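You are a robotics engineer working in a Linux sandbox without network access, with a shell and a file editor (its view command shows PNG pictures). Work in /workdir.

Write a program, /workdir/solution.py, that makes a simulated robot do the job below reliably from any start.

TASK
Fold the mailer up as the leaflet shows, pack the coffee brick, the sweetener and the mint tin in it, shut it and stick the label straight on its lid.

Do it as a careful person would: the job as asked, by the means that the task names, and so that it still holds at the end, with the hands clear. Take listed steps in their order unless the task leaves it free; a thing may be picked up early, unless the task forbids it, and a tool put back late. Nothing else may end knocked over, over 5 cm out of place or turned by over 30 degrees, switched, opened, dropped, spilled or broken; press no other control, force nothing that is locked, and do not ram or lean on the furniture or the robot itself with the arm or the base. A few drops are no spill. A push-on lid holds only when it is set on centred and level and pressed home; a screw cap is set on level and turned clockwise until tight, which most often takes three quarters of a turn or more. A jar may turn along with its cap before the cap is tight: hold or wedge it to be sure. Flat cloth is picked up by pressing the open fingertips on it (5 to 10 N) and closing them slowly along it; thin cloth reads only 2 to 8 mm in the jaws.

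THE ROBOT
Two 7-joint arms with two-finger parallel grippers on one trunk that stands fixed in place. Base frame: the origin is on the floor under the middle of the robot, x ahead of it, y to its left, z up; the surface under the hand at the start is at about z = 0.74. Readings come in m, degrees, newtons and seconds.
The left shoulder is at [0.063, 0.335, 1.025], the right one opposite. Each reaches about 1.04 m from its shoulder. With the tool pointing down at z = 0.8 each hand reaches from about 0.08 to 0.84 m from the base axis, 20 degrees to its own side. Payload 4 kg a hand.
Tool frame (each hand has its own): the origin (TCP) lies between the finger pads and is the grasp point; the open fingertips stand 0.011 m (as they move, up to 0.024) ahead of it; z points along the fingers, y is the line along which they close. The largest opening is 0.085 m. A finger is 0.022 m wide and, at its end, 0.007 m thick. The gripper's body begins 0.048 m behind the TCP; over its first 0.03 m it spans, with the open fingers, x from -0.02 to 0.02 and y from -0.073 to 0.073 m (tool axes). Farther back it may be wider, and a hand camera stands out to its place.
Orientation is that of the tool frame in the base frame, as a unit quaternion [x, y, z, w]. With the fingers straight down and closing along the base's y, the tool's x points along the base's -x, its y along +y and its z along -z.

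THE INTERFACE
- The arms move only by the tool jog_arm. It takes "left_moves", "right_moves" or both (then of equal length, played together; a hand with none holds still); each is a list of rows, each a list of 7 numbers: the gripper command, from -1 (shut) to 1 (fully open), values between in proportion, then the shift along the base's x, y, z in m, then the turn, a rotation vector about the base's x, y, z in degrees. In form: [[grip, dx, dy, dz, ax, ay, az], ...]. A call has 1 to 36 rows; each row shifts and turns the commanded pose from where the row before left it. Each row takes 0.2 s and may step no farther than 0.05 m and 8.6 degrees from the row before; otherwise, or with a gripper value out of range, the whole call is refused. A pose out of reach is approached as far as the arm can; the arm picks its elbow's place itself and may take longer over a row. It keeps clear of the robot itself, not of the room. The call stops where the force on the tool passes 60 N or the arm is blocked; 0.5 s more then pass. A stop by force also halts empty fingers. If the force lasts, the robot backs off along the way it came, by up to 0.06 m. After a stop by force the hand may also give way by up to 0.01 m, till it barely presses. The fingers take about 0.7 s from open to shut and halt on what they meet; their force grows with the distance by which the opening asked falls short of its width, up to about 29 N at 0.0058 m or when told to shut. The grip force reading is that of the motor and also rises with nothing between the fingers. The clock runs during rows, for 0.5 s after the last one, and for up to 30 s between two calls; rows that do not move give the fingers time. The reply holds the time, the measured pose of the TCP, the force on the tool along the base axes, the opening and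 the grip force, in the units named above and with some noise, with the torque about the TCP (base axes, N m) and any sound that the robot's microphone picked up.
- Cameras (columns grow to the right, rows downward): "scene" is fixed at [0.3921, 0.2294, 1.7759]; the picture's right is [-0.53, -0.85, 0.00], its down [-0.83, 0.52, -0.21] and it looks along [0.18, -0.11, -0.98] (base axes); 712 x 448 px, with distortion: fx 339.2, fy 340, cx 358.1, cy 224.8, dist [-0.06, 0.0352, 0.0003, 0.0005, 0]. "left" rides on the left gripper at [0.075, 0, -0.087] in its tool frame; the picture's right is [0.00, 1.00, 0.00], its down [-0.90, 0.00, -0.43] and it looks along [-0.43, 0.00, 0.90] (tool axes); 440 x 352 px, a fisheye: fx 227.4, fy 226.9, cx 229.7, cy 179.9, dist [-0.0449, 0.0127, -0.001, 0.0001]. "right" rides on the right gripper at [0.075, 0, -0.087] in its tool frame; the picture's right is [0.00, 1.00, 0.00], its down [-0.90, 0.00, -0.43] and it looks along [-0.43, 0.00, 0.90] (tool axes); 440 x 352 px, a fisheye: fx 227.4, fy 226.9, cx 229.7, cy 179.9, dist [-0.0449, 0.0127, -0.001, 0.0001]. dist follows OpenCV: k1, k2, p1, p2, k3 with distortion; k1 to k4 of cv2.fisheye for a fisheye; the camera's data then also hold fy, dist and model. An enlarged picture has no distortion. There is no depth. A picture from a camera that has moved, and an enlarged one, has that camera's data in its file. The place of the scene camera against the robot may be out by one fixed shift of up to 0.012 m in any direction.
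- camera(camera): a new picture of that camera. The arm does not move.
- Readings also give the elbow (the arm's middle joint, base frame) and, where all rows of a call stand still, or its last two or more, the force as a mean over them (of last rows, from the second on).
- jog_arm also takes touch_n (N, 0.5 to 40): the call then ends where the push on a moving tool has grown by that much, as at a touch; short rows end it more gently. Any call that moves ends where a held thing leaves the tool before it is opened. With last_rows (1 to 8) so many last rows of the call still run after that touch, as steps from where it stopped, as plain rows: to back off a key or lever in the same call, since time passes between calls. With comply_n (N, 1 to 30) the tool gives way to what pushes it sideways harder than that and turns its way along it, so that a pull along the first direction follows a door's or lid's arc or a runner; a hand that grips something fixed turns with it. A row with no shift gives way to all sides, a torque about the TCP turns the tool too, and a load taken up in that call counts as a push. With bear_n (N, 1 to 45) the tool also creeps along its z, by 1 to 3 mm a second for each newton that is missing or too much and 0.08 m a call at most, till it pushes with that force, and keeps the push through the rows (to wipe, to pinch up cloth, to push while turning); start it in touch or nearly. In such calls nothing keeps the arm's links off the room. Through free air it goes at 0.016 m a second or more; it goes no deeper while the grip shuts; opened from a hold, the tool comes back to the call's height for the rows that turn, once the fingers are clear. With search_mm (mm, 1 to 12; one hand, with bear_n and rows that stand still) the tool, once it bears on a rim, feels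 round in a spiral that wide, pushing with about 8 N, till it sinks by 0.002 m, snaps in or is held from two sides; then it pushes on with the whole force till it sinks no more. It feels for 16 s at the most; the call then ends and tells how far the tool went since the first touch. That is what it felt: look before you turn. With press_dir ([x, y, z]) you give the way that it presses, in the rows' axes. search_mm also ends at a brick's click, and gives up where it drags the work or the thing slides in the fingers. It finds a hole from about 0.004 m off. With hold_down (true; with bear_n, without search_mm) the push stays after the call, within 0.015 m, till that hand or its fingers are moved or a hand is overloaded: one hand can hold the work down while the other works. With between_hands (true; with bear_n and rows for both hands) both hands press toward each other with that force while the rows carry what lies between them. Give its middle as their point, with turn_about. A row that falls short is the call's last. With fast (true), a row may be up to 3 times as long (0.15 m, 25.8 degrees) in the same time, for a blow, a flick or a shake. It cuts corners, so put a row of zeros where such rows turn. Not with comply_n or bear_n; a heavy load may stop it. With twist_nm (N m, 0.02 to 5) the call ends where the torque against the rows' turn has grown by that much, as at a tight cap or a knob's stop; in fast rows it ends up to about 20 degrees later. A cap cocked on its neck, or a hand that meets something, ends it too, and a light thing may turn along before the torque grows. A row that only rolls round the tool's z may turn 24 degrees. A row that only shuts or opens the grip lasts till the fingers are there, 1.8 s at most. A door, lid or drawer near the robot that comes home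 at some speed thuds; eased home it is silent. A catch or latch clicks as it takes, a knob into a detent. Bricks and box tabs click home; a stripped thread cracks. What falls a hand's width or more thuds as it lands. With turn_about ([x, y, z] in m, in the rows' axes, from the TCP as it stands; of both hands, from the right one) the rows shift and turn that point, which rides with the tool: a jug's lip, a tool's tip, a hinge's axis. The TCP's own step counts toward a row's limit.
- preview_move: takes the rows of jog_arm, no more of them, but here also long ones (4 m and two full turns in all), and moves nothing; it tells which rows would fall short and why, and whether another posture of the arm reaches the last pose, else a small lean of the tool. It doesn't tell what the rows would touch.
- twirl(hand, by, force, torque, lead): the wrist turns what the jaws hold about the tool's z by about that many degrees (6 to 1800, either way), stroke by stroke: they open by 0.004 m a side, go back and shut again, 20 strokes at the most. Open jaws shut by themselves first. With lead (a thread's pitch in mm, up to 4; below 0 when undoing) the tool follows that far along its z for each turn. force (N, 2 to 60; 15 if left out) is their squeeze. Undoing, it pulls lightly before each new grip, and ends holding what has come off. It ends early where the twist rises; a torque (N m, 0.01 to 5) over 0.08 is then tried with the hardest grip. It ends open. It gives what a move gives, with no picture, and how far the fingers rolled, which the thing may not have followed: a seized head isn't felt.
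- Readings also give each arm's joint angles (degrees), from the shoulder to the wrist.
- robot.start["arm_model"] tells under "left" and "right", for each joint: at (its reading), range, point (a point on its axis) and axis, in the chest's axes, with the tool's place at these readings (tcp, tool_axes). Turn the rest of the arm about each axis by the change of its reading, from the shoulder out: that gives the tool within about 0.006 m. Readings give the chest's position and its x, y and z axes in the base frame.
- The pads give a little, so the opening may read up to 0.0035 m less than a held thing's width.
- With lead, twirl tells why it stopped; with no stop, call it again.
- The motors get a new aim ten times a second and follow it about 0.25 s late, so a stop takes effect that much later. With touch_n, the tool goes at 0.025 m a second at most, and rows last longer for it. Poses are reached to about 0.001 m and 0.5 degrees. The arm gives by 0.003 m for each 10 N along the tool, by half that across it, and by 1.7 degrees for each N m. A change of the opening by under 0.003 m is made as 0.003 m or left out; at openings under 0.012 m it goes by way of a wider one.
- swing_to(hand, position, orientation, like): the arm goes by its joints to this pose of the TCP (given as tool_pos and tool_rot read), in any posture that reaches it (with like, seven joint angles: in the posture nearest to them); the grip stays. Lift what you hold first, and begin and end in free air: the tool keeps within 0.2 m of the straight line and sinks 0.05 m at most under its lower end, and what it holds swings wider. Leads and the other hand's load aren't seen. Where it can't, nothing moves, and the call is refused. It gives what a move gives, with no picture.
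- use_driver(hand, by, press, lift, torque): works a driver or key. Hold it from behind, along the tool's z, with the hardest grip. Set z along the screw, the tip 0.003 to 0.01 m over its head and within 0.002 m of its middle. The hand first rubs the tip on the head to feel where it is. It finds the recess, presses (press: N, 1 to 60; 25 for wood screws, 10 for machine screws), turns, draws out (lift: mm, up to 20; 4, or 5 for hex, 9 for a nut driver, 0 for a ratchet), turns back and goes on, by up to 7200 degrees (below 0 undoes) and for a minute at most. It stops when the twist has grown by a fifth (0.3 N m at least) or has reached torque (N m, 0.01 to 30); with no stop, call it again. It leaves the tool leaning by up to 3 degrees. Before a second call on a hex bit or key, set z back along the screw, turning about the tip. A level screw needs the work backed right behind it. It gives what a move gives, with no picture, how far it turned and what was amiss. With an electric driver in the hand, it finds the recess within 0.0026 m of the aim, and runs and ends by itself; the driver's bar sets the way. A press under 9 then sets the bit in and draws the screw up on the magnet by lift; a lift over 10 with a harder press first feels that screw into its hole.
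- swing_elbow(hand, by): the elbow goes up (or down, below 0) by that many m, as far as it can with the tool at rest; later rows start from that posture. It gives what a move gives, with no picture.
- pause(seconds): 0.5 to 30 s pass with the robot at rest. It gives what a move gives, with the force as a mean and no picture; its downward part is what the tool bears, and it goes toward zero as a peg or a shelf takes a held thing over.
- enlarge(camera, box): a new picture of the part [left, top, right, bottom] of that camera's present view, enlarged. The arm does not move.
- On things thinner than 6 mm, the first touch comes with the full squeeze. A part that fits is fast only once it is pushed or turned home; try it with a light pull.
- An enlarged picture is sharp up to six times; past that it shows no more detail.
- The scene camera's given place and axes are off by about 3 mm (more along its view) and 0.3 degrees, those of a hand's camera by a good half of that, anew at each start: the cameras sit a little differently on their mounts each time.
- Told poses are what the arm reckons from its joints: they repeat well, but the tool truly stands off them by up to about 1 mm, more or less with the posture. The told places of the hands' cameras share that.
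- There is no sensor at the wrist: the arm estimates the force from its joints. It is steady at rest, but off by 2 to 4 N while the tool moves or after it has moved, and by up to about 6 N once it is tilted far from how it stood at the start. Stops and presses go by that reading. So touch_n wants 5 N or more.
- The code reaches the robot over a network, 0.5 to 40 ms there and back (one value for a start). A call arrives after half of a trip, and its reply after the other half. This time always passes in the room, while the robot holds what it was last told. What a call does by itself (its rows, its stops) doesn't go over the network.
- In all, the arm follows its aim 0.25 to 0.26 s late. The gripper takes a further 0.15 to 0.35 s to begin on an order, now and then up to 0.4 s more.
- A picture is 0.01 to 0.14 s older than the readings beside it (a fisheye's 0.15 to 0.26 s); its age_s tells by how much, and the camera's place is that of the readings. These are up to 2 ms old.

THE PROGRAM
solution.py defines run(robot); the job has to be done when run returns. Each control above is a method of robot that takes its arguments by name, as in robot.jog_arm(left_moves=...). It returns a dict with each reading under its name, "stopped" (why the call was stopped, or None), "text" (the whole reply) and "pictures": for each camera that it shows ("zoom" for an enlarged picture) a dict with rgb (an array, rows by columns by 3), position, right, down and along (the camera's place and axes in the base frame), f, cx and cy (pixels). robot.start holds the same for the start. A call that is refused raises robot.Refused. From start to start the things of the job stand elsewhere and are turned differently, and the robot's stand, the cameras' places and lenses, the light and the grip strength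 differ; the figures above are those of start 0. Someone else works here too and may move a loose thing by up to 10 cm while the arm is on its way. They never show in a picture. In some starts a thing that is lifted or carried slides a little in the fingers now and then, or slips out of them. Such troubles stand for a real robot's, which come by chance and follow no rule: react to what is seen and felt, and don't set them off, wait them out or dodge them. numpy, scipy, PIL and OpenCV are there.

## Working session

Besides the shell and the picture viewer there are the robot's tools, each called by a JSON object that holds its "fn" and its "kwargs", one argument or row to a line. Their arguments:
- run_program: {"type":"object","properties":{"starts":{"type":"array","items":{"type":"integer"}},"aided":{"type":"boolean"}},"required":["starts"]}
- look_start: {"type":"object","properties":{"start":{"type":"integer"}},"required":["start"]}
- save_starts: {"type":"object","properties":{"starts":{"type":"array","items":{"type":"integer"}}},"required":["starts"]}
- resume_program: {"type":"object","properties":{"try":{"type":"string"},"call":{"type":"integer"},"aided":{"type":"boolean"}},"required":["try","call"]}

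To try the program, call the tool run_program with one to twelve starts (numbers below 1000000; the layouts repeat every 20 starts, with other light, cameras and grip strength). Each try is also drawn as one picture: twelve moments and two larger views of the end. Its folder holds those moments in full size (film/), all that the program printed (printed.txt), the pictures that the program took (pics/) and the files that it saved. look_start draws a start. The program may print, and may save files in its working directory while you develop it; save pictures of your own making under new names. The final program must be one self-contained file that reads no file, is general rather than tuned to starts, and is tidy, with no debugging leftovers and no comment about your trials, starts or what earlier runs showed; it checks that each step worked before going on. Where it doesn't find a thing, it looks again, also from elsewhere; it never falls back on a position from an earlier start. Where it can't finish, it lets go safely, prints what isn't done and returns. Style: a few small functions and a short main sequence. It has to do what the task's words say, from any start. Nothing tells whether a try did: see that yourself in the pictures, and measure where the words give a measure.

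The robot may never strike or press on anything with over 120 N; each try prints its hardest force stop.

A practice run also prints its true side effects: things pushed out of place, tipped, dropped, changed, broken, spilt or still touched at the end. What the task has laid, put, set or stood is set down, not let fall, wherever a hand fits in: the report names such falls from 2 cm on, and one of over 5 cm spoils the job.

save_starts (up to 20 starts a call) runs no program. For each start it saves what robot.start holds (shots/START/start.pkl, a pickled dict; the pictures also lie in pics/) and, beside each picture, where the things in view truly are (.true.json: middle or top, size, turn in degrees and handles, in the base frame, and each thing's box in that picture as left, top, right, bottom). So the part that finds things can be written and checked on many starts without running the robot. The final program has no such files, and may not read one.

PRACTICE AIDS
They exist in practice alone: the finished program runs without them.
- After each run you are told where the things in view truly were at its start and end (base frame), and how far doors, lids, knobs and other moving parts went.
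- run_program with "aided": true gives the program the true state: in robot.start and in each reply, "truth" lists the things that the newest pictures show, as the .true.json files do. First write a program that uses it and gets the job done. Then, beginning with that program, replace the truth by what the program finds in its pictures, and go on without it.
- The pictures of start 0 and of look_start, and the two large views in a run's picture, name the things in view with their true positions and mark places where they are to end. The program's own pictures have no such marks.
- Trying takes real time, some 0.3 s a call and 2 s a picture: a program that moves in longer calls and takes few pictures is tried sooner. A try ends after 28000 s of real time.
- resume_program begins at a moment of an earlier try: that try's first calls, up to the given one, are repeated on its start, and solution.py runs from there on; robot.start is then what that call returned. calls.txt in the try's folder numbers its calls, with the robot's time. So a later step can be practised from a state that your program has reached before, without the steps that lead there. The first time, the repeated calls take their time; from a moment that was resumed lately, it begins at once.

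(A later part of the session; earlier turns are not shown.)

```bash
cd /workdir && sed -n 1120,1561p solution.py
```

```text
            reaches = np.array([np.linalg.norm(hand.wrist(pose)) for pose in poses])
            cost = 5 * np.sum(np.maximum(0, np.maximum(300 - reaches, reaches - 680)))
            cost += 10 * max(0, abs(hand.roll(poses[0])) - 145) + abs(wrap(spin)) / 5 + 40 * rank
            for finger, other in itertools.product((-42, 42), others):
                cost += 3 * max(0, 60 - np.linalg.norm(good.origin + finger * axes[:, 1] - other))
            options.append((cost, axes, facing))
    return min(options, key=lambda option: option[0])[1:]


def locate_good(job, name):
    """Search for a good, from other places too."""
    places = [(380, 380, 270), (620, 230, 250), (480, 80, 300)]
    while name not in find_goods(job, job.picture("scene"), job.picture("left")):
        if not places:
            raise Blocked(f"the {name} does not show")
        place = places.pop(0)
        job.left.rise(place[2]).reach(place, tool(DOWN, Y), speed=FAST)
        job.stand()


def hover_over(job, name):
    """Bring the open hand over a good and find it from there; None if it does not show."""
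    span = np.arange(-130, 131, 10)
    job.left.to(way_past_lid(job, name, 150), speed=FAST)
    for _ in range(TRIES):
        axes, _ = choose_grip(job, name)
        last = job.goods[name]
        job.left.reach(last.origin + 130 * Z, axes, 80, FAST)
        job.stand()
        good = find_good([job.picture("left")], name, grid(last.x + span, last.y + span))
        if good is None:
            return None
        job.goods[name] = good
        if np.linalg.norm(good.origin - last.origin) < 25:
            return choose_grip(job, name)
    return None


def pick(job, name):
    """Take a good by its long sides; the facing to set it down with, or None if it is not held."""
    hand, grip = job.left, hover_over(job, name)
    if grip is None:
        return None
    axes, facing = grip
    spot = job.goods[name].origin
    hand.reach(spot + 60 * Z, axes).reach(spot + 7 * Z, axes, speed=120).grip(0).rise(48, 100)
    job.go()
    if hand.loaded and hand.opening < GOODS[name][1] + 8:
        return facing
    hand.reach(spot + 8 * Z, axes, speed=60).grip(85)
    return None


def put_back(job, name):
    """Set a good that is still in the hand down where it was taken from."""
    hand, spot = job.left, job.goods[name].origin
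    if hand.loaded:
        axes, _ = choose_grip(job, name)
        hand.rise(110).path([(ASIDE, -20, 110), way_past_lid(job, name, 48)])
        hand.reach(spot + 48 * Z, axes).reach(spot + 8 * Z, axes, speed=80).grip(85)
        job.go()


def bring(job, name, facing):
    """Carry the held good low over the table and just over the wall; False if it is lost."""
    hand, ((x, y), _, _), known = job.left, PACKING[name], job.box
    front = GOODS[name][0] / 2 - 55  # as far from the lid as the front wall allows
    hand.to(way_past_lid(job, name, 48)).to((ASIDE, front, 48), facing)
    job.look()
    if lies_at(job, known, 6, 3):  # the earlier look had the better view
        job.box = known
    if hand.loaded:
        hand.to((ASIDE, front, 48), facing)
        hand.path([(200, front, 52), (160, front, 98), (x, front, 98)], FAST, wait=1)
        hand.path([(x, y, 72), (x, y, 52)], FAST)
        job.go()
    return hand.loaded


def set_down(job, name, facing, off_centre=0):
    """Set the held good down in its place, on whatever lies there if need be."""
    hand, ((x, y), slid, _) = job.left, PACKING[name]
    free, y = hand.force[2], y + off_centre / 2
    hand.to((x, y, 45), facing, speed=80).to((x, y, 25), speed=80)
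    job.go()
    if hand.force[2] < free + 8:
        hand.to((x, y, 15), speed=80).to((slid, y, 15), speed=50, wait=1).to((slid, y, 10), wait=1)
        job.go()
    hand.grip(hand.opening + 6, wait=1).rise(80).to((hand.where[0], y - 35, 115))
    job.go()


def sight(job, name):
    """The left hand's x and y of a good in the box or by its left wall; endless if it is not there."""
    points = grid(np.arange(-96, 210, PLAN_STEP), np.arange(-100, 64, PLAN_STEP), 22)
    job.left.rise(115).to((25, -48, 115), UPRIGHT, 70)
    job.look()
    plan = likeness(job.pictures[1], name, job.box.to_base(points * job.left.mirror))
    seen = points[ndimage.grey_opening(plan, size=3) > 0.5, :2]
    return np.median(seen, 0) if len(seen) > 25 and np.median(seen[:, 1]) > -70 else (np.inf, 0)


def draw(job, x, y, shift):
    """Come in over the left wall, lay the shut fingertips on what lies at a point, and draw it along."""
    hand = job.left
    hand.to((150, y, 115), gap=0).to((150, y, 80)).to((x, y, 80), speed=60, wait=1)
    job.go()
    hand.to((x, y, 12))
    with contextlib.suppress(Blocked):
        job.go(touch_n=6)
    hold(job, job.right, *ON_WALL)
    hand.wait(2).to(hand.where + shift, speed=30, wait=1)
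    job.bear(hand, 8, DOWN)
    job.right.park()


def fell_in(job, name):
    """Whether a lost good is in the box; in it or beside it, it is drawn to where the fingers fit."""
    (place_x, place_y), _, _ = PACKING[name]
    length, width, _ = GOODS[name]
    x, y = sight(job, name)
    for _ in range(TRIES):
        if 108 < x < 160:
            draw(job, max(x, 119), max(y, -45), (185 - x) * X)
        elif x <= 108 and (x > max(42, place_x + 3) or y < -10 - (length - width) / 2):
            draw(job, min(x, 81), max(y, -45), (max(25, place_x - 5) - x, place_y - y, 0))
        else:
            break
        x, y = sight(job, name)
    if x > 108:
        stand_aside(job)
    return x <= 108


def reseat(job, name):
    """Take up a good that has fallen into the box and set it in its place, if the fingers fit round it."""
    hand, (length, width, _), facing = job.left, GOODS[name], PACKING[name][2][0]
    floor = job.box.to_base(grid(np.arange(-70, 71, 10), np.arange(-40, 41, 10)))
    if (good := find_good(job.pictures[1:2], name, floor)) is None:
        return
    spin = wrap(2 * (good.yaw - job.box.yaw - 90)) / 2 if length > width else 0
    if abs(spin) > 35:
        return
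    x, y, _ = job.box.from_base(good.origin) * hand.mirror
    forward = max(0, -8 - y)
    x, y = x + forward * sin(spin), y + forward
    hand.to((x, y - 30, 115), [turn(-spin * Z) @ way for way in facing], width + 12).to((x, y, 60))
    job.go()
    hand.to((x, y, 9))
    with contextlib.suppress(Blocked):
        job.go(touch_n=10)
    hand.grip(0).rise(45, 100)
    job.go()
    if hand.loaded:
        set_down(job, name, facing, forward)


def pack(job, name):
    """Put a good in the box, beside those that are in."""
    job.right.park()
    stand_aside(job)
    if name in job.lifted and fell_in(job, name):
        reseat(job, name)
    else:
        locate_good(job, name)
        try:
            if not (facing := pick(job, name)):
                return False
            job.lifted.add(name)
            if not bring(job, name, facing):
                return False
            set_down(job, name, facing)
        except Blocked:
            put_back(job, name)
            raise
    if abs(sight(job, name)[0]) > 72:
        return False
    job.packed.add(name)
    del job.goods[name]
    return True


# ---------------------------------------------------------------- shutting

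HINGE = np.array([66.5, 70.1])  # y and z of the lid's crease
LID_LENGTH, LID_TOP, LID_MIDDLE = 129.6, 71.3, 1.7


def fold_flap(job):
    """Bend the tuck flap down in front of the upright lid with one finger of the open hand."""
    hand = job.left

    def finger(*places):
        return [(0, y + 30, z - 6) for y, z in places]

    hand.rise(130).to((230, 0, 290), UPRIGHT, 60, FAST)
    hold(job, job.right, *ON_WALL)
    hand.path([(200, 120, 290)] + finger((85, 290)), FAST).path(finger((80, 246)))
    hand.path(finger((58, 244), (42, 238), (28, 222), (20, 200), (20, 178), (24, 166)), 60, wait=3)
    hand.path(finger((18, 185), (18, 215), (18, 270)), 100).to((230, 0, 270), speed=FAST)
    job.look()
    return job.sees_past(*[(x, 66.5, 250) for x in (-50, -20, 20, 50)])


def fold_wing(job, hand):
    """Bend a lid wing right over onto the lid, so that it springs back square."""
    def push(*angles, speed):
        for angle in angles:
            heading, offset = (np.interp(angle, (0, 60, 160), ends) for ends in ((0, 10, 50), (8, 6, 4)))
            point = (92.5 + 48 * cos(angle) + offset * sin(angle),
                     66.5 - 48 * sin(angle) + offset * cos(angle), 130)
            hand.to(point, ((-cos(heading), sin(heading), -0.75), Z), speed=speed)

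    hand.release().to((240, 0, 200), speed=FAST).to((240, 40, 200), ((-1, 0, -0.75), Z), 0)
    hold(job, job.other(hand), *ON_WALL)
    hand.path([(190, 100, 165), (143, 95, 130)])
    push(0, 20, 45, 70, 90, 120, 145, 165, 184, speed=80)
    hand.wait(3)
    push(160, 140, 115, 90, 75, speed=100)
    hand.to((220, -20, 190))
    job.look()
    return job.sees_past(*[(hand.side * 138, 66.5, z) for z in (125, 145, 165)])


def lid_axes(angle):
    """The lid's way from its crease, and its outward normal, in y and z; shut is at angle 0."""
    return np.array([-cos(angle), sin(angle)]), np.array([sin(angle), cos(angle)])


def shut_lid(job):
    """Lower the lid with one finger while the other tucks the flap in behind the front wall."""
    hand = job.right

    def move(middle, across, gap, speed):
        along = np.array([across[1], -across[0]])
        hand.to((0, *(middle + 12.5 * along)), ((0, *along), OUT), gap, speed, wait=1)

    def lower(angle, radius, tilt, speed):
        way, normal = lid_axes(angle)
        across = np.array([cos(tilt), sin(tilt)])
        move(HINGE + radius * way + 1.2 * normal - 42 * across, across, 84, speed)

    def tuck(angle, flap, radius=48):
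        way, normal = lid_axes(angle)
        down = 180 - angle + flap
        front = (HINGE + LID_LENGTH * way + radius * np.array([cos(down), sin(down)])
                 + 1.2 * np.array([sin(down), -cos(down)]))
        local = front - HINGE - 1.2 * normal
        back = HINGE + (local @ way - np.sqrt(82 ** 2 - (local @ normal) ** 2)) * way + 1.2 * normal
        move((front + back) / 2, unit(back - front), 82, 40)

    hand.to((230, 0, 270), speed=FAST).to((230, 0, 270), UPRIGHT, 84)
    hold(job, job.left, *ON_WALL)
    hand.to((0, 42, 270), speed=FAST).to((0, 42, 200))
    for place in ((88, 122, 0), (78, 120, -3), (70, 118, -10), (60, 112, -18)):
        lower(*place, speed=60)
    for place in ((50, 55), (46, 70), (40, 90), (34, 104), (30, 109), (26, 109), (22, 107, 38)):
        tuck(*place)
    for angle, tilt in ((18, 0), (12, -4), (6, -7), (0, -10), (-4, -10), (-8, -10)):
        lower(angle, 56, tilt, 40)
    hand.wait(2).to((0, -35, 115))
    job.go()
    hand.rise(140).to((230, -20, 200), UPRIGHT, speed=FAST)
    job.left.release().rise(140).to((190, -20, 170), ((-1, 0, -1), OUT), speed=FAST)
    job.edges = np.vstack([job.edges, BACK_WALL])
    job.look()
    lid, over = (job.pictures[1].sample("card", job.box.to_base(grid((x,), (-45, -30, -15), z)))
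                 for x, z in ((40, LID_TOP), (92, LID_TOP + 14)))
    return np.median(over) < 0.7 * np.median(lid)


# ---------------------------------------------------------------- labelling

SIDEWAYS = (-30, 60, 0, 105, -85, 75, -135)  # the right arm's joints with the fingers near level
PEEL = -15.8  # the y at which the label leaves the feeder; its front third stands free
PINCH = 17.5  # how far out from there the fingertips take it


def label_grip(frame, out, over, slope=35, y=PEEL, z=LABEL_TOP):
    """Tip and axes of the right hand at the label's front corner, when that is bent up by a slope."""
    inward, normal = np.array([0, cos(slope), -sin(slope)]), np.array([0, sin(slope), cos(slope)])
    axes = tool(cos(55) * inward - sin(55) * X, -cos(55) * X - sin(55) * inward)
    return frame.to_base((28, y, z) - out * inward + over * normal), frame.axes @ axes


def turn_sideways(hand, tip, axes):
    """Swing into the posture for the label; where the arm finds no such way, go straight."""
    try:
        hand.swing(tip, axes, SIDEWAYS)
    except Blocked:
        hand.reach(tip, axes)


def find_label(job):
    """Find the label on its feeder anew; False if it does not lie where it was last seen."""
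    job.stand()
    pictures = [job.close_up(job.label.to_base(LABEL_TOP * Z), 130), job.picture("right")]
    label, support = fit_edges(pictures, "light", LABEL, job.label)
    if support > SURE:
        job.label = label
        return True
    job.withdraw()
    locate_label(job, job.picture("scene"), job.picture("right"))
    return False


def pinch_label(job):
    """Shut the fingers on the label's corner, farther out each time that they meet the feeder too."""
    hand = job.right
    for _ in range(TRIES):
        hand.reach(*label_grip(job.label, PINCH, 3), speed=80)
        job.go()
        hand.grip(0, wait=0)
        job.go()
        if hand.opening < 3:
            return
        hand.grip(52)
        job.label = Frame(*job.label.to_base(-5 * Y)[:2], job.label.yaw)


def take_label(job):
    """Pinch the label's free corner and peel it off the feeder."""
    hand = job.right.park()
    if not find_label(job):
        return False
    tip, axes = label_grip(job.label, 50, 3)
    turn_sideways(hand.grip(52, wait=0), tip + 60 * Z, axes)
    if not find_label(job):
        return False
    hand.reach(*label_grip(job.label, 50, 3), speed=90)
    pinch_label(job)
    for out, over in ((PINCH + 3, 6), (PINCH + 6, 12)):
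        hand.reach(*label_grip(job.label, out, over), speed=30)
    job.go()
    if not 0.15 < hand.opening < 3:
        hand.reach(*label_grip(job.label, PINCH, 3), speed=30).grip(52)
        hand.reach(*label_grip(job.label, 50, 3), speed=60).rise(180)
        return False
    hand.reach(*label_grip(job.label, PINCH, 0, 40, -10, 170), wait=2)
    job.go()
    return hand.opening > 0.15


def lay_label(job):
    """Let the label's far edge touch the lid, unroll the rest, and let go while it is pinned."""
    left, right = job.hands
    trail = 63.3  # the label's length behind the pinched third

    def grip(height, out=PINCH, over=0):
        y = LID_MIDDLE + PEEL + trail - np.sqrt(trail ** 2 - min(height, 50) ** 2)
        return label_grip(job.box, out, over, 40, y, LID_TOP + height)

    left.to((150, 30, 170), ((-0.55, 0, -1), OUT), 0, FAST)
    turn_sideways(right, *grip(110))
    job.look()
    if right.opening < 0.15:
        raise Unfinished("the label has slipped out of the fingers")
    right.reach(*grip(70))
    for height in (50, 42, 35, 25, 15, 7):
        right.reach(*grip(height), speed=60)
    job.go()
    left.path([(35, 29, 120), (25, 29, 84)]).to((25, 29, 71), speed=40, wait=2)
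    job.go()
    right.reach(*grip(7, PINCH, 3), gap=12, wait=3).reach(*grip(7, 50, 3), speed=40)
    right.reach(*grip(45, 45), speed=100).reach(*grip(130))
    job.go()
    left.rise(100)
    return True


def press_label(job):
    """Press the label on, row by row, and see that it lies straight."""
    hand = job.left
    job.right.park()
    hand.to((25, 29, 100), UPRIGHT)
    job.go()
    for gap, depth, xs in ((0, 6, (0, 32, -32)), (57, 10.5, (-32, 0, 32))):
        hand.to((xs[0], LID_MIDDLE, LID_TOP + 14), gap=gap, wait=3)
        for x in xs:
            hand.path([(x, LID_MIDDLE, LID_TOP + 10), (x, LID_MIDDLE, LID_TOP + 2)], 100)
            hand.to((x, LID_MIDDLE, LID_TOP - depth), speed=40, wait=2).rise(LID_TOP + 10, 60)
    hand.park()
    job.look()
    edges = outline(LABEL_EDGES, low=LID_TOP, high=LID_TOP)
    label, support = fit_edges(job.pictures, "light", edges, job.box)
    if support < SURE or abs(label.yaw - job.box.yaw) > 5:
        raise Unfinished("the label does not show straight on the lid")
    return True


# ---------------------------------------------------------------- the job

def attempt(job, placing, step, *arguments):
    """Do a step until its check holds; before each new try, look afresh and place the mailer again."""
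    trouble = None
    for _ in range(2 * TRIES if step in (slide_blank, pack) else TRIES):
        try:
            if trouble:
                job.withdraw()
                job.look()
                if placing[0] is not step:
                    attempt(job, placing, *placing)
            if step(job, *arguments):
                return
            trouble = "its check failed"
        except Blocked as blocked:
            trouble = str(blocked)
    raise Unfinished(trouble)


def plan(job):
    """The steps in the leaflet's order, each after the one that places the mailer for it."""
    stages = [[(survey,)], [(slide_blank,), (crease_front_wall,)],
              [(place_for_flap,), (crease_flap,), (raise_lid,), (crease_back_wall,)]]
    for hand in (job.right, job.left):
        side = place_for_side, fold_ears, crease_inner_wall, raise_outer_wall, roll_inner_wall
        stages.append([(step, hand) for step in side])
    stages += [[(pack, name)] for name in PACKING]
    stages.append([(place_for_lid,), (fold_flap,), (fold_wing, job.left), (fold_wing, job.right)])
    stages += [[(step,)] for step in (shut_lid, place_for_label, take_label, lay_label, press_label)]
    return [(stage[0], *step) for stage in stages for step in stage]


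def give_up(job, steps, trouble):
    """Say what is left, take the hands away and open them."""
    print(f"Not done: {', '.join(step[1].__name__ for step in steps)} ({trouble})")
    with contextlib.suppress(Blocked):
        job.withdraw()
        for hand in job.hands:
            hand.grip(85)
        job.go()


def run(robot):
    job = Job(robot)
    steps = plan(job)
    try:
        while steps:
            attempt(job, *steps[0])
            steps.pop(0)
    except (Unfinished, Blocked) as trouble:
        give_up(job, steps, trouble)
```

{"fn": "run_program", "kwargs": {
  "starts": [135,136,137,138,139,140,141,143,144,145,152,154],
  "aided": false
}}

```text
start 135: the program ran to its end; ended at 666 s after 312 calls; force stops 0; side effects: none; picture: runs/110_start135/film.png
truly, at the start (base frame, m): mailer middle [0.439, -0.03, 0.741], turned -61.0 degrees; coffee brick middle [0.716, 0.275, 0.751], turned -49.0 degrees; mailer inside top [0.442, -0.028, 0.743], turned -61.0 degrees; sweetener middle [0.412, 0.333, 0.75], turned 53.0 degrees; mint tin middle [0.607, 0.308, 0.75], turned -19.0 degrees; label middle [0.602, -0.324, 0.815], turned -76.0 degrees; mailer right back ear middle [0.589, -0.094, 0.741], turned to 0.0 degrees (shut 90.0, open 0.0); mailer right outer wall middle [0.506, -0.15, 0.741], turned to 0.0 degrees (shut 90.0, open 0.0); mailer right wall top middle [0.525, -0.183, 0.741], turned to 0.0 degrees (shut 90.0, open 0.0); mailer back wall middle [0.527, 0.02, 0.741], turned to -0.0 degrees (shut 90.0, open 0.0); mailer right inner wall middle [0.543, -0.216, 0.741], turned to 0.0 degrees (shut 90.0, open 0.0); mailer left lid wing middle [0.557, 0.172, 0.741], turned to 0.0 degrees (shut 90.0, open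 0.0); mailer right lid wing middle [0.672, -0.034, 0.741], turned to 0.0 degrees (shut 90.0, open 0.0); mailer right front ear middle [0.416, -0.192, 0.741], turned to -0.0 degrees (shut 90.0, open 0.0); mailer lid middle [0.614, 0.068, 0.741], turned to -0.0 degrees (shut 90.0, open 0.0); mailer front wall middle [0.351, -0.079, 0.741], turned to 0.0 degrees (shut 90.0, open 0.0)
truly, at the end (base frame, m): mailer middle [0.509, 0.033, 0.741], turned -90.0 degrees; label middle [0.513, 0.032, 0.81], turned -91.0 degrees; purple coffee capsule middle [0.395, -0.47, 0.762], turned -90.0 degrees; green coffee capsule middle [0.48, -0.47, 0.762], turned -23.0 degrees; green coffee capsule middle [0.395, -0.555, 0.762], turned 71.0 degrees; purple coffee capsule middle [0.48, -0.555, 0.762], turned 4.0 degrees; mailer left wall top middle [0.51, 0.133, 0.811], turned to 87.7 degrees (shut 90.0, open 0.0); label feeder middle [0.636, -0.315, 0.777], turned -75.0 degrees; mailer left outer wall middle [0.51, 0.137, 0.776], turned to 89.6 degrees (shut 90.0, open 0.0); mailer left lid wing middle [0.511, 0.125, 0.782], turned to 89.3 degrees (shut 90.0, open 0.0); pod tier middle [0.61, -0.5, 0.755], turned -90.0 degrees; mailer left inner wall middle [0.51, 0.129, 0.777], turned to 91.7 degrees (shut 90.0, open 0.0); spacer sleeve middle [0.405, -0.64, 0.756], turned -90.0 degrees; mailer right wall top middle [0.509, -0.067, 0.811], turned to 83.1 degrees (shut 90.0, open 0.0); mailer right outer wall middle [0.509, -0.071, 0.776], turned to 89.6 degrees (shut 90.0, open 0.0); mailer right inner wall middle [0.509, -0.063, 0.777], turned to 96.3 degrees (shut 90.0, open 0.0)
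truly, parts that move: mailer right back ear turns from 90 (shut) to 0 (open) degrees: 0 at the start, -22 to 101.7 on the way, 89.6 at the end; mailer right outer wall turns from 90 (shut) to 0 (open) degrees: 0 at the start, 0 to 90.4 on the way, 89.6 at the end; mailer right wall top turns from 90 (shut) to 0 (open) degrees: 0 at the start, 0 to 86.1 on the way, 83.1 at the end; mailer back wall turns from 90 (shut) to 0 (open) degrees: -0 at the start, -0.1 to 147.2 on the way, 90.6 at the end; mailer right inner wall turns from 90 (shut) to 0 (open) degrees: 0 at the start, 0 to 121.8 on the way, 96.3 at the end; mailer left lid wing turns from 90 (shut) to 0 (open) degrees: 0 at the start, -1.4 to 104 on the way, 89.3 at the end; mailer right lid wing turns from 90 (shut) to 0 (open) degrees: 0 at the start, -1.4 to 102.9 on the way, 89.2 at the end; mailer right front ear turns from 90 (shut) to 0 (open) degrees: -0 at the start, -31.1 to 157.4 on the way, 89.6 at the end

start 136: the program ran to its end; ended at 688 s after 349 calls; force stops 0; side effects: none; picture: runs/110_start136/film.png
truly, at the start (base frame, m): mailer middle [0.464, 0.007, 0.741], turned -60.0 degrees; coffee brick middle [0.39, 0.365, 0.751], turned -96.0 degrees; mailer inside top [0.468, 0.009, 0.743], turned -60.0 degrees; sweetener middle [0.755, 0.311, 0.75], turned -25.0 degrees; mint tin middle [0.549, 0.313, 0.75], turned -108.0 degrees; label middle [0.605, -0.298, 0.815], turned -92.0 degrees; mailer left lid wing middle [0.579, 0.21, 0.741], turned to 0.0 degrees (shut 90.0, open 0.0); mailer left back ear middle [0.485, 0.169, 0.741], turned to 0.0 degrees (shut 90.0, open 0.0); mailer left inner wall middle [0.357, 0.191, 0.741], turned to 0.0 degrees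 (shut 90.0, open 0.0); mailer left wall top middle [0.376, 0.159, 0.741], turned to 0.0 degrees (shut 90.0, open 0.0); mailer left outer wall middle [0.395, 0.126, 0.741], turned to 0.0 degrees (shut 90.0, open 0.0); mailer right front ear middle [0.443, -0.156, 0.741], turned to -0.0 degrees (shut 90.0, open 0.0); mailer right outer wall middle [0.533, -0.113, 0.741], turned to 0.0 degrees (shut 90.0, open 0.0); mailer front wall middle [0.377, -0.044, 0.741], turned to 0.0 degrees (shut 90.0, open 0.0); mailer lid middle [0.638, 0.107, 0.741], turned to -0.0 degrees (shut 90.0, open 0.0); mailer right wall top middle [0.552, -0.146, 0.741], turned to 0.0 degrees (shut 90.0, open 0.0)
truly, at the end (base frame, m): label middle [0.403, -0.398, 0.769], turned 144.0 degrees; purple coffee capsule middle [0.445, -0.42, 0.762], turned -90.0 degrees; green coffee capsule middle [0.445, -0.505, 0.762], turned 71.0 degrees; green coffee capsule middle [0.53, -0.42, 0.762], turned -23.0 degrees; purple coffee capsule middle [0.53, -0.505, 0.762], turned 4.0 degrees; mailer left wall top middle [0.508, 0.131, 0.81], turned to 92.3 degrees (shut 90.0, open 0.0); spacer sleeve middle [0.455, -0.59, 0.756], turned -90.0 degrees; label feeder middle [0.638, -0.301, 0.777], turned -90.0 degrees; mailer left outer wall middle [0.508, 0.135, 0.776], turned to 89.6 degrees (shut 90.0, open 0.0); mailer left lid wing middle [0.508, 0.123, 0.782], turned to 89.2 degrees (shut 90.0, open 0.0); mailer left inner wall middle [0.508, 0.127, 0.776], turned to 87.1 degrees (shut 90.0, open 0.0); tower knob middle [0.455, -0.66, 0.761], turned -90.0 degrees; pod tier middle [0.66, -0.45, 0.755], turned -90.0 degrees; mailer right wall top middle [0.511, -0.069, 0.811], turned to 86.3 degrees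 (shut 90.0, open 0.0); mailer right outer wall middle [0.511, -0.072, 0.776], turned to 89.6 degrees (shut 90.0, open 0.0); mailer right lid wing middle [0.511, -0.061, 0.782], turned to 89.2 degrees (shut 90.0, open 0.0)
truly, parts that move: mailer left lid wing turns from 90 (shut) to 0 (open) degrees: 0 at the start, -1.4 to 103.9 on the way, 89.2 at the end; mailer left back ear turns from 90 (shut) to 0 (open) degrees: 0 at the start, -20.9 to 106 on the way, 89.6 at the end; mailer left inner wall turns from 90 (shut) to 0 (open) degrees: 0 at the start, 0 to 123.5 on the way, 87.1 at the end; mailer left wall top turns from 90 (shut) to 0 (open) degrees: 0 at the start, -0.8 to 93.1 on the way, 92.3 at the end; mailer left outer wall turns from 90 (shut) to 0 (open) degrees: 0 at the start, -8.3 to 90.4 on the way, 89.6 at the end; mailer right front ear turns from 90 (shut) to 0 (open) degrees: -0 at the start, -28.6 to 159 on the way, 89.6 at the end; mailer right outer wall turns from 90 (shut) to 0 (open) degrees: 0 at the start, 0 to 90.4 on the way, 89.6 at the end; mailer front wall turns from 90 (shut) to 0 (open) degrees: 0 at the start, 0 to 103.7 on the way, 89.2 at the end
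Not done: lay_label, press_label (the label has slipped out of the fingers)

start 137: the program ran to its end; ended at 617 s after 308 calls; force stops 0; side effects: none; picture: runs/110_start137/film.png
truly, at the start (base frame, m): mailer middle [0.586, 0.1, 0.741], turned -94.0 degrees; coffee brick middle [0.427, 0.331, 0.751], turned 68.0 degrees; mailer inside top [0.59, 0.1, 0.743], turned -94.0 degrees; sweetener middle [0.53, 0.426, 0.75], turned -144.0 degrees; mint tin middle [0.754, 0.308, 0.75], turned -78.0 degrees; label middle [0.488, -0.298, 0.815], turned -86.0 degrees; mailer right front ear middle [0.479, -0.023, 0.741], turned to -0.0 degrees (shut 90.0, open 0.0); mailer right inner wall middle [0.573, -0.113, 0.741], turned to 0.0 degrees (shut 90.0, open 0.0); mailer right wall top middle [0.575, -0.075, 0.741], turned to 0.0 degrees (shut 90.0, open 0.0); mailer right outer wall middle [0.578, -0.038, 0.741], turned to 0.0 degrees (shut 90.0, open 0.0); label feeder middle [0.524, -0.295, 0.777], turned -86.0 degrees; mailer left front ear middle [0.495, 0.236, 0.741], turned to -0.0 degrees (shut 90.0, open 0.0); mailer front wall middle [0.486, 0.107, 0.741], turned to 0.0 degrees (shut 90.0, open 0.0); mailer left wall top middle [0.597, 0.276, 0.741], turned to 0.0 degrees (shut 90.0, open 0.0); mailer left inner wall middle [0.6, 0.313, 0.741], turned to 0.0 degrees (shut 90.0, open 0.0); mailer left outer wall middle [0.595, 0.238, 0.741], turned to 0.0 degrees (shut 90.0, open 0.0)
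truly, at the end (base frame, m): label middle [0.512, 0.028, 0.81], turned -91.0 degrees; purple coffee capsule middle [0.495, -0.42, 0.762], turned -90.0 degrees; label feeder middle [0.524, -0.295, 0.777], turned -86.0 degrees; green coffee capsule middle [0.495, -0.505, 0.762], turned 71.0 degrees; green coffee capsule middle [0.58, -0.42, 0.762], turned -23.0 degrees; purple coffee capsule middle [0.58, -0.505, 0.762], turned 4.0 degrees; mailer left wall top middle [0.511, 0.129, 0.81], turned to 91.9 degrees (shut 90.0, open 0.0); spacer sleeve middle [0.505, -0.59, 0.756], turned -90.0 degrees; mailer left outer wall middle [0.511, 0.132, 0.776], turned to 89.6 degrees (shut 90.0, open 0.0); mailer left lid wing middle [0.512, 0.121, 0.782], turned to 89.2 degrees (shut 90.0, open 0.0); mailer left inner wall middle [0.511, 0.125, 0.776], turned to 87.5 degrees (shut 90.0, open 0.0); mailer right wall top middle [0.512, -0.072, 0.811], turned to 87.9 degrees (shut 90.0, open 0.0); tower knob middle [0.505, -0.66, 0.761], turned -90.0 degrees; mailer right outer wall middle [0.512, -0.075, 0.776], turned to 89.6 degrees (shut 90.0, open 0.0); mailer right lid wing middle [0.513, -0.064, 0.782], turned to 89.2 degrees (shut 90.0, open 0.0); mailer right inner wall middle [0.512, -0.068, 0.777], turned to 91.5 degrees (shut 90.0, open 0.0)
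truly, parts that move: mailer right front ear turns from 90 (shut) to 0 (open) degrees: -0 at the start, -29.1 to 160.8 on the way, 89.6 at the end; mailer right inner wall turns from 90 (shut) to 0 (open) degrees: 0 at the start, 0 to 121.4 on the way, 91.5 at the end; mailer right wall top turns from 90 (shut) to 0 (open) degrees: 0 at the start, 0 to 92 on the way, 87.9 at the end; mailer right outer wall turns from 90 (shut) to 0 (open) degrees: 0 at the start, 0 to 90.4 on the way, 89.6 at the end; mailer left front ear turns from 90 (shut) to 0 (open) degrees: -0 at the start, -29.1 to 163.4 on the way, 89.6 at the end; mailer front wall turns from 90 (shut) to 0 (open) degrees: 0 at the start, 0 to 102.6 on the way, 89.4 at the end; mailer left wall top turns from 90 (shut) to 0 (open) degrees: 0 at the start, -0.6 to 94.1 on the way, 91.9 at the end; mailer left inner wall turns from 90 (shut) to 0 (open) degrees: 0 at the start, 0 to 122 on the way, 87.5 at the end

start 138: the program ran to its end; ended at 641 s after 318 calls; force stops 0; side effects: none; picture: runs/110_start138/film.png
truly, at the start (base frame, m): mailer middle [0.441, -0.119, 0.741], turned -77.0 degrees; coffee brick middle [0.401, 0.195, 0.751], turned -144.0 degrees; mailer inside top [0.445, -0.118, 0.743], turned -77.0 degrees; sweetener middle [0.546, 0.201, 0.75], turned 81.0 degrees; mint tin middle [0.795, 0.146, 0.75], turned -99.0 degrees; label middle [0.506, -0.435, 0.815], turned -91.0 degrees; mailer left inner wall middle [0.392, 0.088, 0.741], turned to 0.0 degrees (shut 90.0, open 0.0); mailer left wall top middle [0.4, 0.052, 0.741], turned to 0.0 degrees (shut 90.0, open 0.0); mailer right outer wall middle [0.474, -0.253, 0.741], turned to 0.0 degrees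 (shut 90.0, open 0.0); mailer right wall top middle [0.482, -0.29, 0.741], turned to 0.0 degrees (shut 90.0, open 0.0); mailer left outer wall middle [0.409, 0.015, 0.741], turned to 0.0 degrees (shut 90.0, open 0.0); mailer left back ear middle [0.508, 0.031, 0.741], turned to 0.0 degrees (shut 90.0, open 0.0); mailer right back ear middle [0.569, -0.222, 0.741], turned to 0.0 degrees (shut 90.0, open 0.0); mailer right inner wall middle [0.491, -0.326, 0.741], turned to 0.0 degrees (shut 90.0, open 0.0); mailer right front ear middle [0.375, -0.269, 0.741], turned to -0.0 degrees (shut 90.0, open 0.0); mailer back wall middle [0.54, -0.095, 0.741], turned to -0.0 degrees (shut 90.0, open 0.0)
truly, at the end (base frame, m): label middle [0.511, 0.032, 0.81], turned -90.0 degrees; label feeder middle [0.542, -0.436, 0.777], turned -91.0 degrees; purple coffee capsule middle [0.445, -0.57, 0.762], turned -90.0 degrees; mailer left wall top middle [0.51, 0.133, 0.81], turned to 92.0 degrees (shut 90.0, open 0.0); green coffee capsule middle [0.53, -0.57, 0.762], turned -23.0 degrees; mailer left outer wall middle [0.51, 0.136, 0.776], turned to 89.6 degrees (shut 90.0, open 0.0); mailer left lid wing middle [0.51, 0.125, 0.782], turned to 89.2 degrees (shut 90.0, open 0.0); mailer left inner wall middle [0.51, 0.129, 0.776], turned to 87.4 degrees (shut 90.0, open 0.0); green coffee capsule middle [0.445, -0.655, 0.762], turned 71.0 degrees; mailer right wall top middle [0.51, -0.067, 0.811], turned to 88.2 degrees (shut 90.0, open 0.0); purple coffee capsule middle [0.53, -0.655, 0.762], turned 4.0 degrees; mill crank middle [0.655, 0.574, 0.758], turned -90.0 degrees; mailer right outer wall middle [0.51, -0.071, 0.776], turned to 89.6 degrees (shut 90.0, open 0.0);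 mailer right lid wing middle [0.511, -0.059, 0.782], turned to 89.2 degrees (shut 90.0, open 0.0); mailer lid middle [0.511, 0.033, 0.808], turned to 91.4 degrees (shut 90.0, open 0.0); mailer front wall middle [0.443, 0.033, 0.776], turned to 89.4 degrees (shut 90.0, open 0.0)
truly, parts that move: mailer left inner wall turns from 90 (shut) to 0 (open) degrees: 0 at the start, 0 to 123.2 on the way, 87.4 at the end; mailer left wall top turns from 90 (shut) to 0 (open) degrees: 0 at the start, -0.7 to 94 on the way, 92 at the end; mailer right outer wall turns from 90 (shut) to 0 (open) degrees: 0 at the start, 0 to 90.4 on the way, 89.6 at the end; mailer right wall top turns from 90 (shut) to 0 (open) degrees: 0 at the start, 0 to 91.5 on the way, 88.2 at the end; mailer left outer wall turns from 90 (shut) to 0 (open) degrees: 0 at the start, -10.3 to 90.4 on the way, 89.6 at the end; mailer left back ear turns from 90 (shut) to 0 (open) degrees: 0 at the start, -22.8 to 107.4 on the way, 89.6 at the end; mailer right back ear turns from 90 (shut) to 0 (open) degrees: 0 at the start, -22.8 to 102.8 on the way, 89.6 at the end; mailer right inner wall turns from 90 (shut) to 0 (open) degrees: 0 at the start, 0 to 122 on the way, 91.2 at the end

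start 139: the program ran to its end; ended at 662 s after 361 calls; force stops 0; side effects: none; picture: runs/110_start139/film.png
truly, at the start (base frame, m): mailer middle [0.343, -0.124, 0.741], turned -95.0 degrees; coffee brick middle [0.522, 0.119, 0.751], turned -60.0 degrees; mailer inside top [0.347, -0.125, 0.743], turned -95.0 degrees; sweetener middle [0.657, 0.214, 0.75], turned 158.0 degrees; mint tin middle [0.663, 0.088, 0.75], turned -65.0 degrees; label middle [0.447, -0.452, 0.815], turned -77.0 degrees; label feeder middle [0.482, -0.444, 0.777], turned -77.0 degrees; mailer right lid wing middle [0.534, -0.259, 0.741], turned to 0.0 degrees (shut 90.0, open 0.0); mailer right back ear middle [0.431, -0.263, 0.741], turned to 0.0 degrees (shut 90.0, open 0.0); green coffee capsule middle [0.43, -0.57, 0.762], turned -23.0 degrees; mailer left inner wall middle [0.362, 0.088, 0.741], turned to 0.0 degrees (shut 90.0, open 0.0); mailer right inner wall middle [0.325, -0.337, 0.741], turned to 0.0 degrees (shut 90.0, open 0.0); mailer lid middle [0.543, -0.142, 0.741], turned to -0.0 degrees (shut 90.0, open 0.0); mailer right wall top middle [0.328, -0.3, 0.741], turned to 0.0 degrees (shut 90.0, open 0.0); mailer left back ear middle [0.454, -0.004, 0.741], turned to 0.0 degrees (shut 90.0, open 0.0); mailer right outer wall middle [0.331, -0.262, 0.741], turned to 0.0 degrees (shut 90.0, open 0.0)
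truly, at the end (base frame, m): mailer middle [0.513, 0.038, 0.741], turned -90.0 degrees; coffee brick middle [0.514, -0.018, 0.754], turned 1.0 degrees; mailer inside top [0.517, 0.038, 0.743], turned -90.0 degrees; sweetener middle [0.519, 0.038, 0.753], turned -179.0 degrees; mint tin middle [0.511, 0.087, 0.753], turned -56.0 degrees; label middle [0.447, -0.452, 0.815], turned -77.0 degrees; label feeder middle [0.482, -0.444, 0.777], turned -77.0 degrees; mailer left lid wing middle [0.58, 0.155, 0.877], turned to -1.2 degrees (shut 90.0, open 0.0); green coffee capsule middle [0.43, -0.57, 0.762], turned -23.0 degrees; purple coffee capsule middle [0.345, -0.57, 0.762], turned -90.0 degrees; mailer left wall top middle [0.513, 0.138, 0.811], turned to 80.4 degrees (shut 90.0, open 0.0); mill crank middle [0.555, 0.573, 0.758], turned -90.0 degrees; mailer left outer wall middle [0.513, 0.141, 0.776], turned to 89.7 degrees (shut 90.0, open 0.0); mailer left inner wall middle [0.513, 0.134, 0.778], turned to 98.9 degrees (shut 90.0, open 0.0); mailer right lid wing middle [0.579, -0.081, 0.877], turned to -1.3 degrees (shut 90.0, open 0.0); mailer tuck flap middle [0.549, 0.037, 0.95], turned to 72.0 degrees (shut 90.0, open 0.0)
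truly, parts that move: mailer right lid wing turns from 90 (shut) to 0 (open) degrees: 0 at the start, -1.4 to 0.1 on the way, -1.3 at the end; mailer right back ear turns from 90 (shut) to 0 (open) degrees: 0 at the start, -21.6 to 105.9 on the way, 90 at the end; mailer left inner wall turns from 90 (shut) to 0 (open) degrees: 0 at the start, 0 to 123 on the way, 98.9 at the end; mailer right inner wall turns from 90 (shut) to 0 (open) degrees: 0 at the start, 0 to 120.2 on the way, 98.6 at the end; mailer lid turns from 90 (shut) to 0 (open) degrees: -0 at the start, -1.5 to 6 on the way, 0.2 at the end; mailer right wall top turns from 90 (shut) to 0 (open) degrees: 0 at the start, 0 to 84.4 on the way, 80.8 at the end; mailer left back ear turns from 90 (shut) to 0 (open) degrees: 0 at the start, -21.6 to 106.4 on the way, 89.6 at the end; mailer right outer wall turns from 90 (shut) to 0 (open) degrees: 0 at the start, 0 to 90.4 on the way, 89.7 at the end
Not done: fold_flap, fold_wing, fold_wing, shut_lid, place_for_label, take_label, lay_label, press_label (its check failed)

start 140: the program ran to its end; ended at 654 s after 321 calls; force stops 0; side effects: none; picture: runs/110_start140/film.png
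truly, at the start (base frame, m): mailer middle [0.476, 0.004, 0.741], turned -96.0 degrees; coffee brick middle [0.489, 0.33, 0.751], turned -136.0 degrees; mailer inside top [0.48, 0.003, 0.743], turned -96.0 degrees; sweetener middle [0.625, 0.252, 0.75], turned -131.0 degrees; mint tin middle [0.842, 0.275, 0.75], turned -68.0 degrees; label middle [0.725, -0.242, 0.815], turned -113.0 degrees; mailer right back ear middle [0.562, -0.136, 0.741], turned to 0.0 degrees (shut 90.0, open 0.0); mailer right wall top middle [0.458, -0.171, 0.741], turned to 0.0 degrees (shut 90.0, open 0.0); mailer right outer wall middle [0.462, -0.134, 0.741], turned to 0.0 degrees (shut 90.0, open 0.0); mailer right inner wall middle [0.454, -0.208, 0.741], turned to 0.0 degrees (shut 90.0, open 0.0); mailer right lid wing middle [0.664, -0.135, 0.741], turned to 0.0 degrees (shut 90.0, open 0.0); mailer left inner wall middle [0.499, 0.216, 0.741], turned to 0.0 degrees (shut 90.0, open 0.0); mailer right front ear middle [0.363, -0.115, 0.741], turned to -0.0 degrees (shut 90.0, open 0.0); mailer back wall middle [0.577, -0.007, 0.741], turned to -0.0 degrees (shut 90.0, open 0.0); mailer left wall top middle [0.495, 0.178, 0.741], turned to 0.0 degrees (shut 90.0, open 0.0); mailer lid middle [0.676, -0.018, 0.741], turned to -0.0 degrees (shut 90.0, open 0.0)
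truly, at the end (base frame, m): mailer middle [0.508, 0.033, 0.741], turned -90.0 degrees; label middle [0.51, 0.035, 0.81], turned -91.0 degrees; purple coffee capsule middle [0.495, -0.47, 0.762], turned -90.0 degrees; green coffee capsule middle [0.495, -0.555, 0.762], turned 71.0 degrees; green coffee capsule middle [0.58, -0.47, 0.762], turned -23.0 degrees; mailer left wall top middle [0.509, 0.134, 0.81], turned to 91.4 degrees (shut 90.0, open 0.0); purple coffee capsule middle [0.58, -0.555, 0.762], turned 4.0 degrees; mailer left outer wall middle [0.509, 0.137, 0.776], turned to 89.6 degrees (shut 90.0, open 0.0); mailer left lid wing middle [0.509, 0.126, 0.782], turned to 89.5 degrees (shut 90.0, open 0.0); mailer left inner wall middle [0.509, 0.13, 0.776], turned to 88.0 degrees (shut 90.0, open 0.0); spacer sleeve middle [0.505, -0.64, 0.756], turned -90.0 degrees; mailer right wall top middle [0.507, -0.067, 0.811], turned to 78.4 degrees (shut 90.0, open 0.0); mailer right outer wall middle [0.507, -0.07, 0.776], turned to 89.7 degrees (shut 90.0, open 0.0); mailer right inner wall middle [0.507, -0.063, 0.778], turned to 100.8 degrees (shut 90.0, open 0.0); mailer right lid wing middle [0.508, -0.059, 0.782], turned to 89.3 degrees (shut 90.0, open 0.0); mailer lid middle [0.509, 0.033, 0.808], turned to 91.4 degrees (shut 90.0, open 0.0)
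truly, parts that move: mailer right back ear turns from 90 (shut) to 0 (open) degrees: 0 at the start, -23.4 to 102.4 on the way, 89.6 at the end; mailer right wall top turns from 90 (shut) to 0 (open) degrees: 0 at the start, 0 to 80.6 on the way, 78.4 at the end; mailer right outer wall turns from 90 (shut) to 0 (open) degrees: 0 at the start, 0 to 90.4 on the way, 89.7 at the end; mailer right inner wall turns from 90 (shut) to 0 (open) degrees: 0 at the start, 0 to 123.4 on the way, 100.8 at the end; mailer right lid wing turns from 90 (shut) to 0 (open) degrees: 0 at the start, -1.2 to 100.6 on the way, 89.3 at the end; mailer left inner wall turns from 90 (shut) to 0 (open) degrees: 0 at the start, 0 to 122.8 on the way, 88 at the end; mailer right front ear turns from 90 (shut) to 0 (open) degrees: -0 at the start, -26.9 to 159.5 on the way, 89.6 at the end; mailer back wall turns from 90 (shut) to 0 (open) degrees: -0 at the start, -0.1 to 147.7 on the way, 90.5 at the end

start 141: the program ran to its end; ended at 675 s after 320 calls; force stops 0; side effects: none; picture: runs/110_start141/film.png
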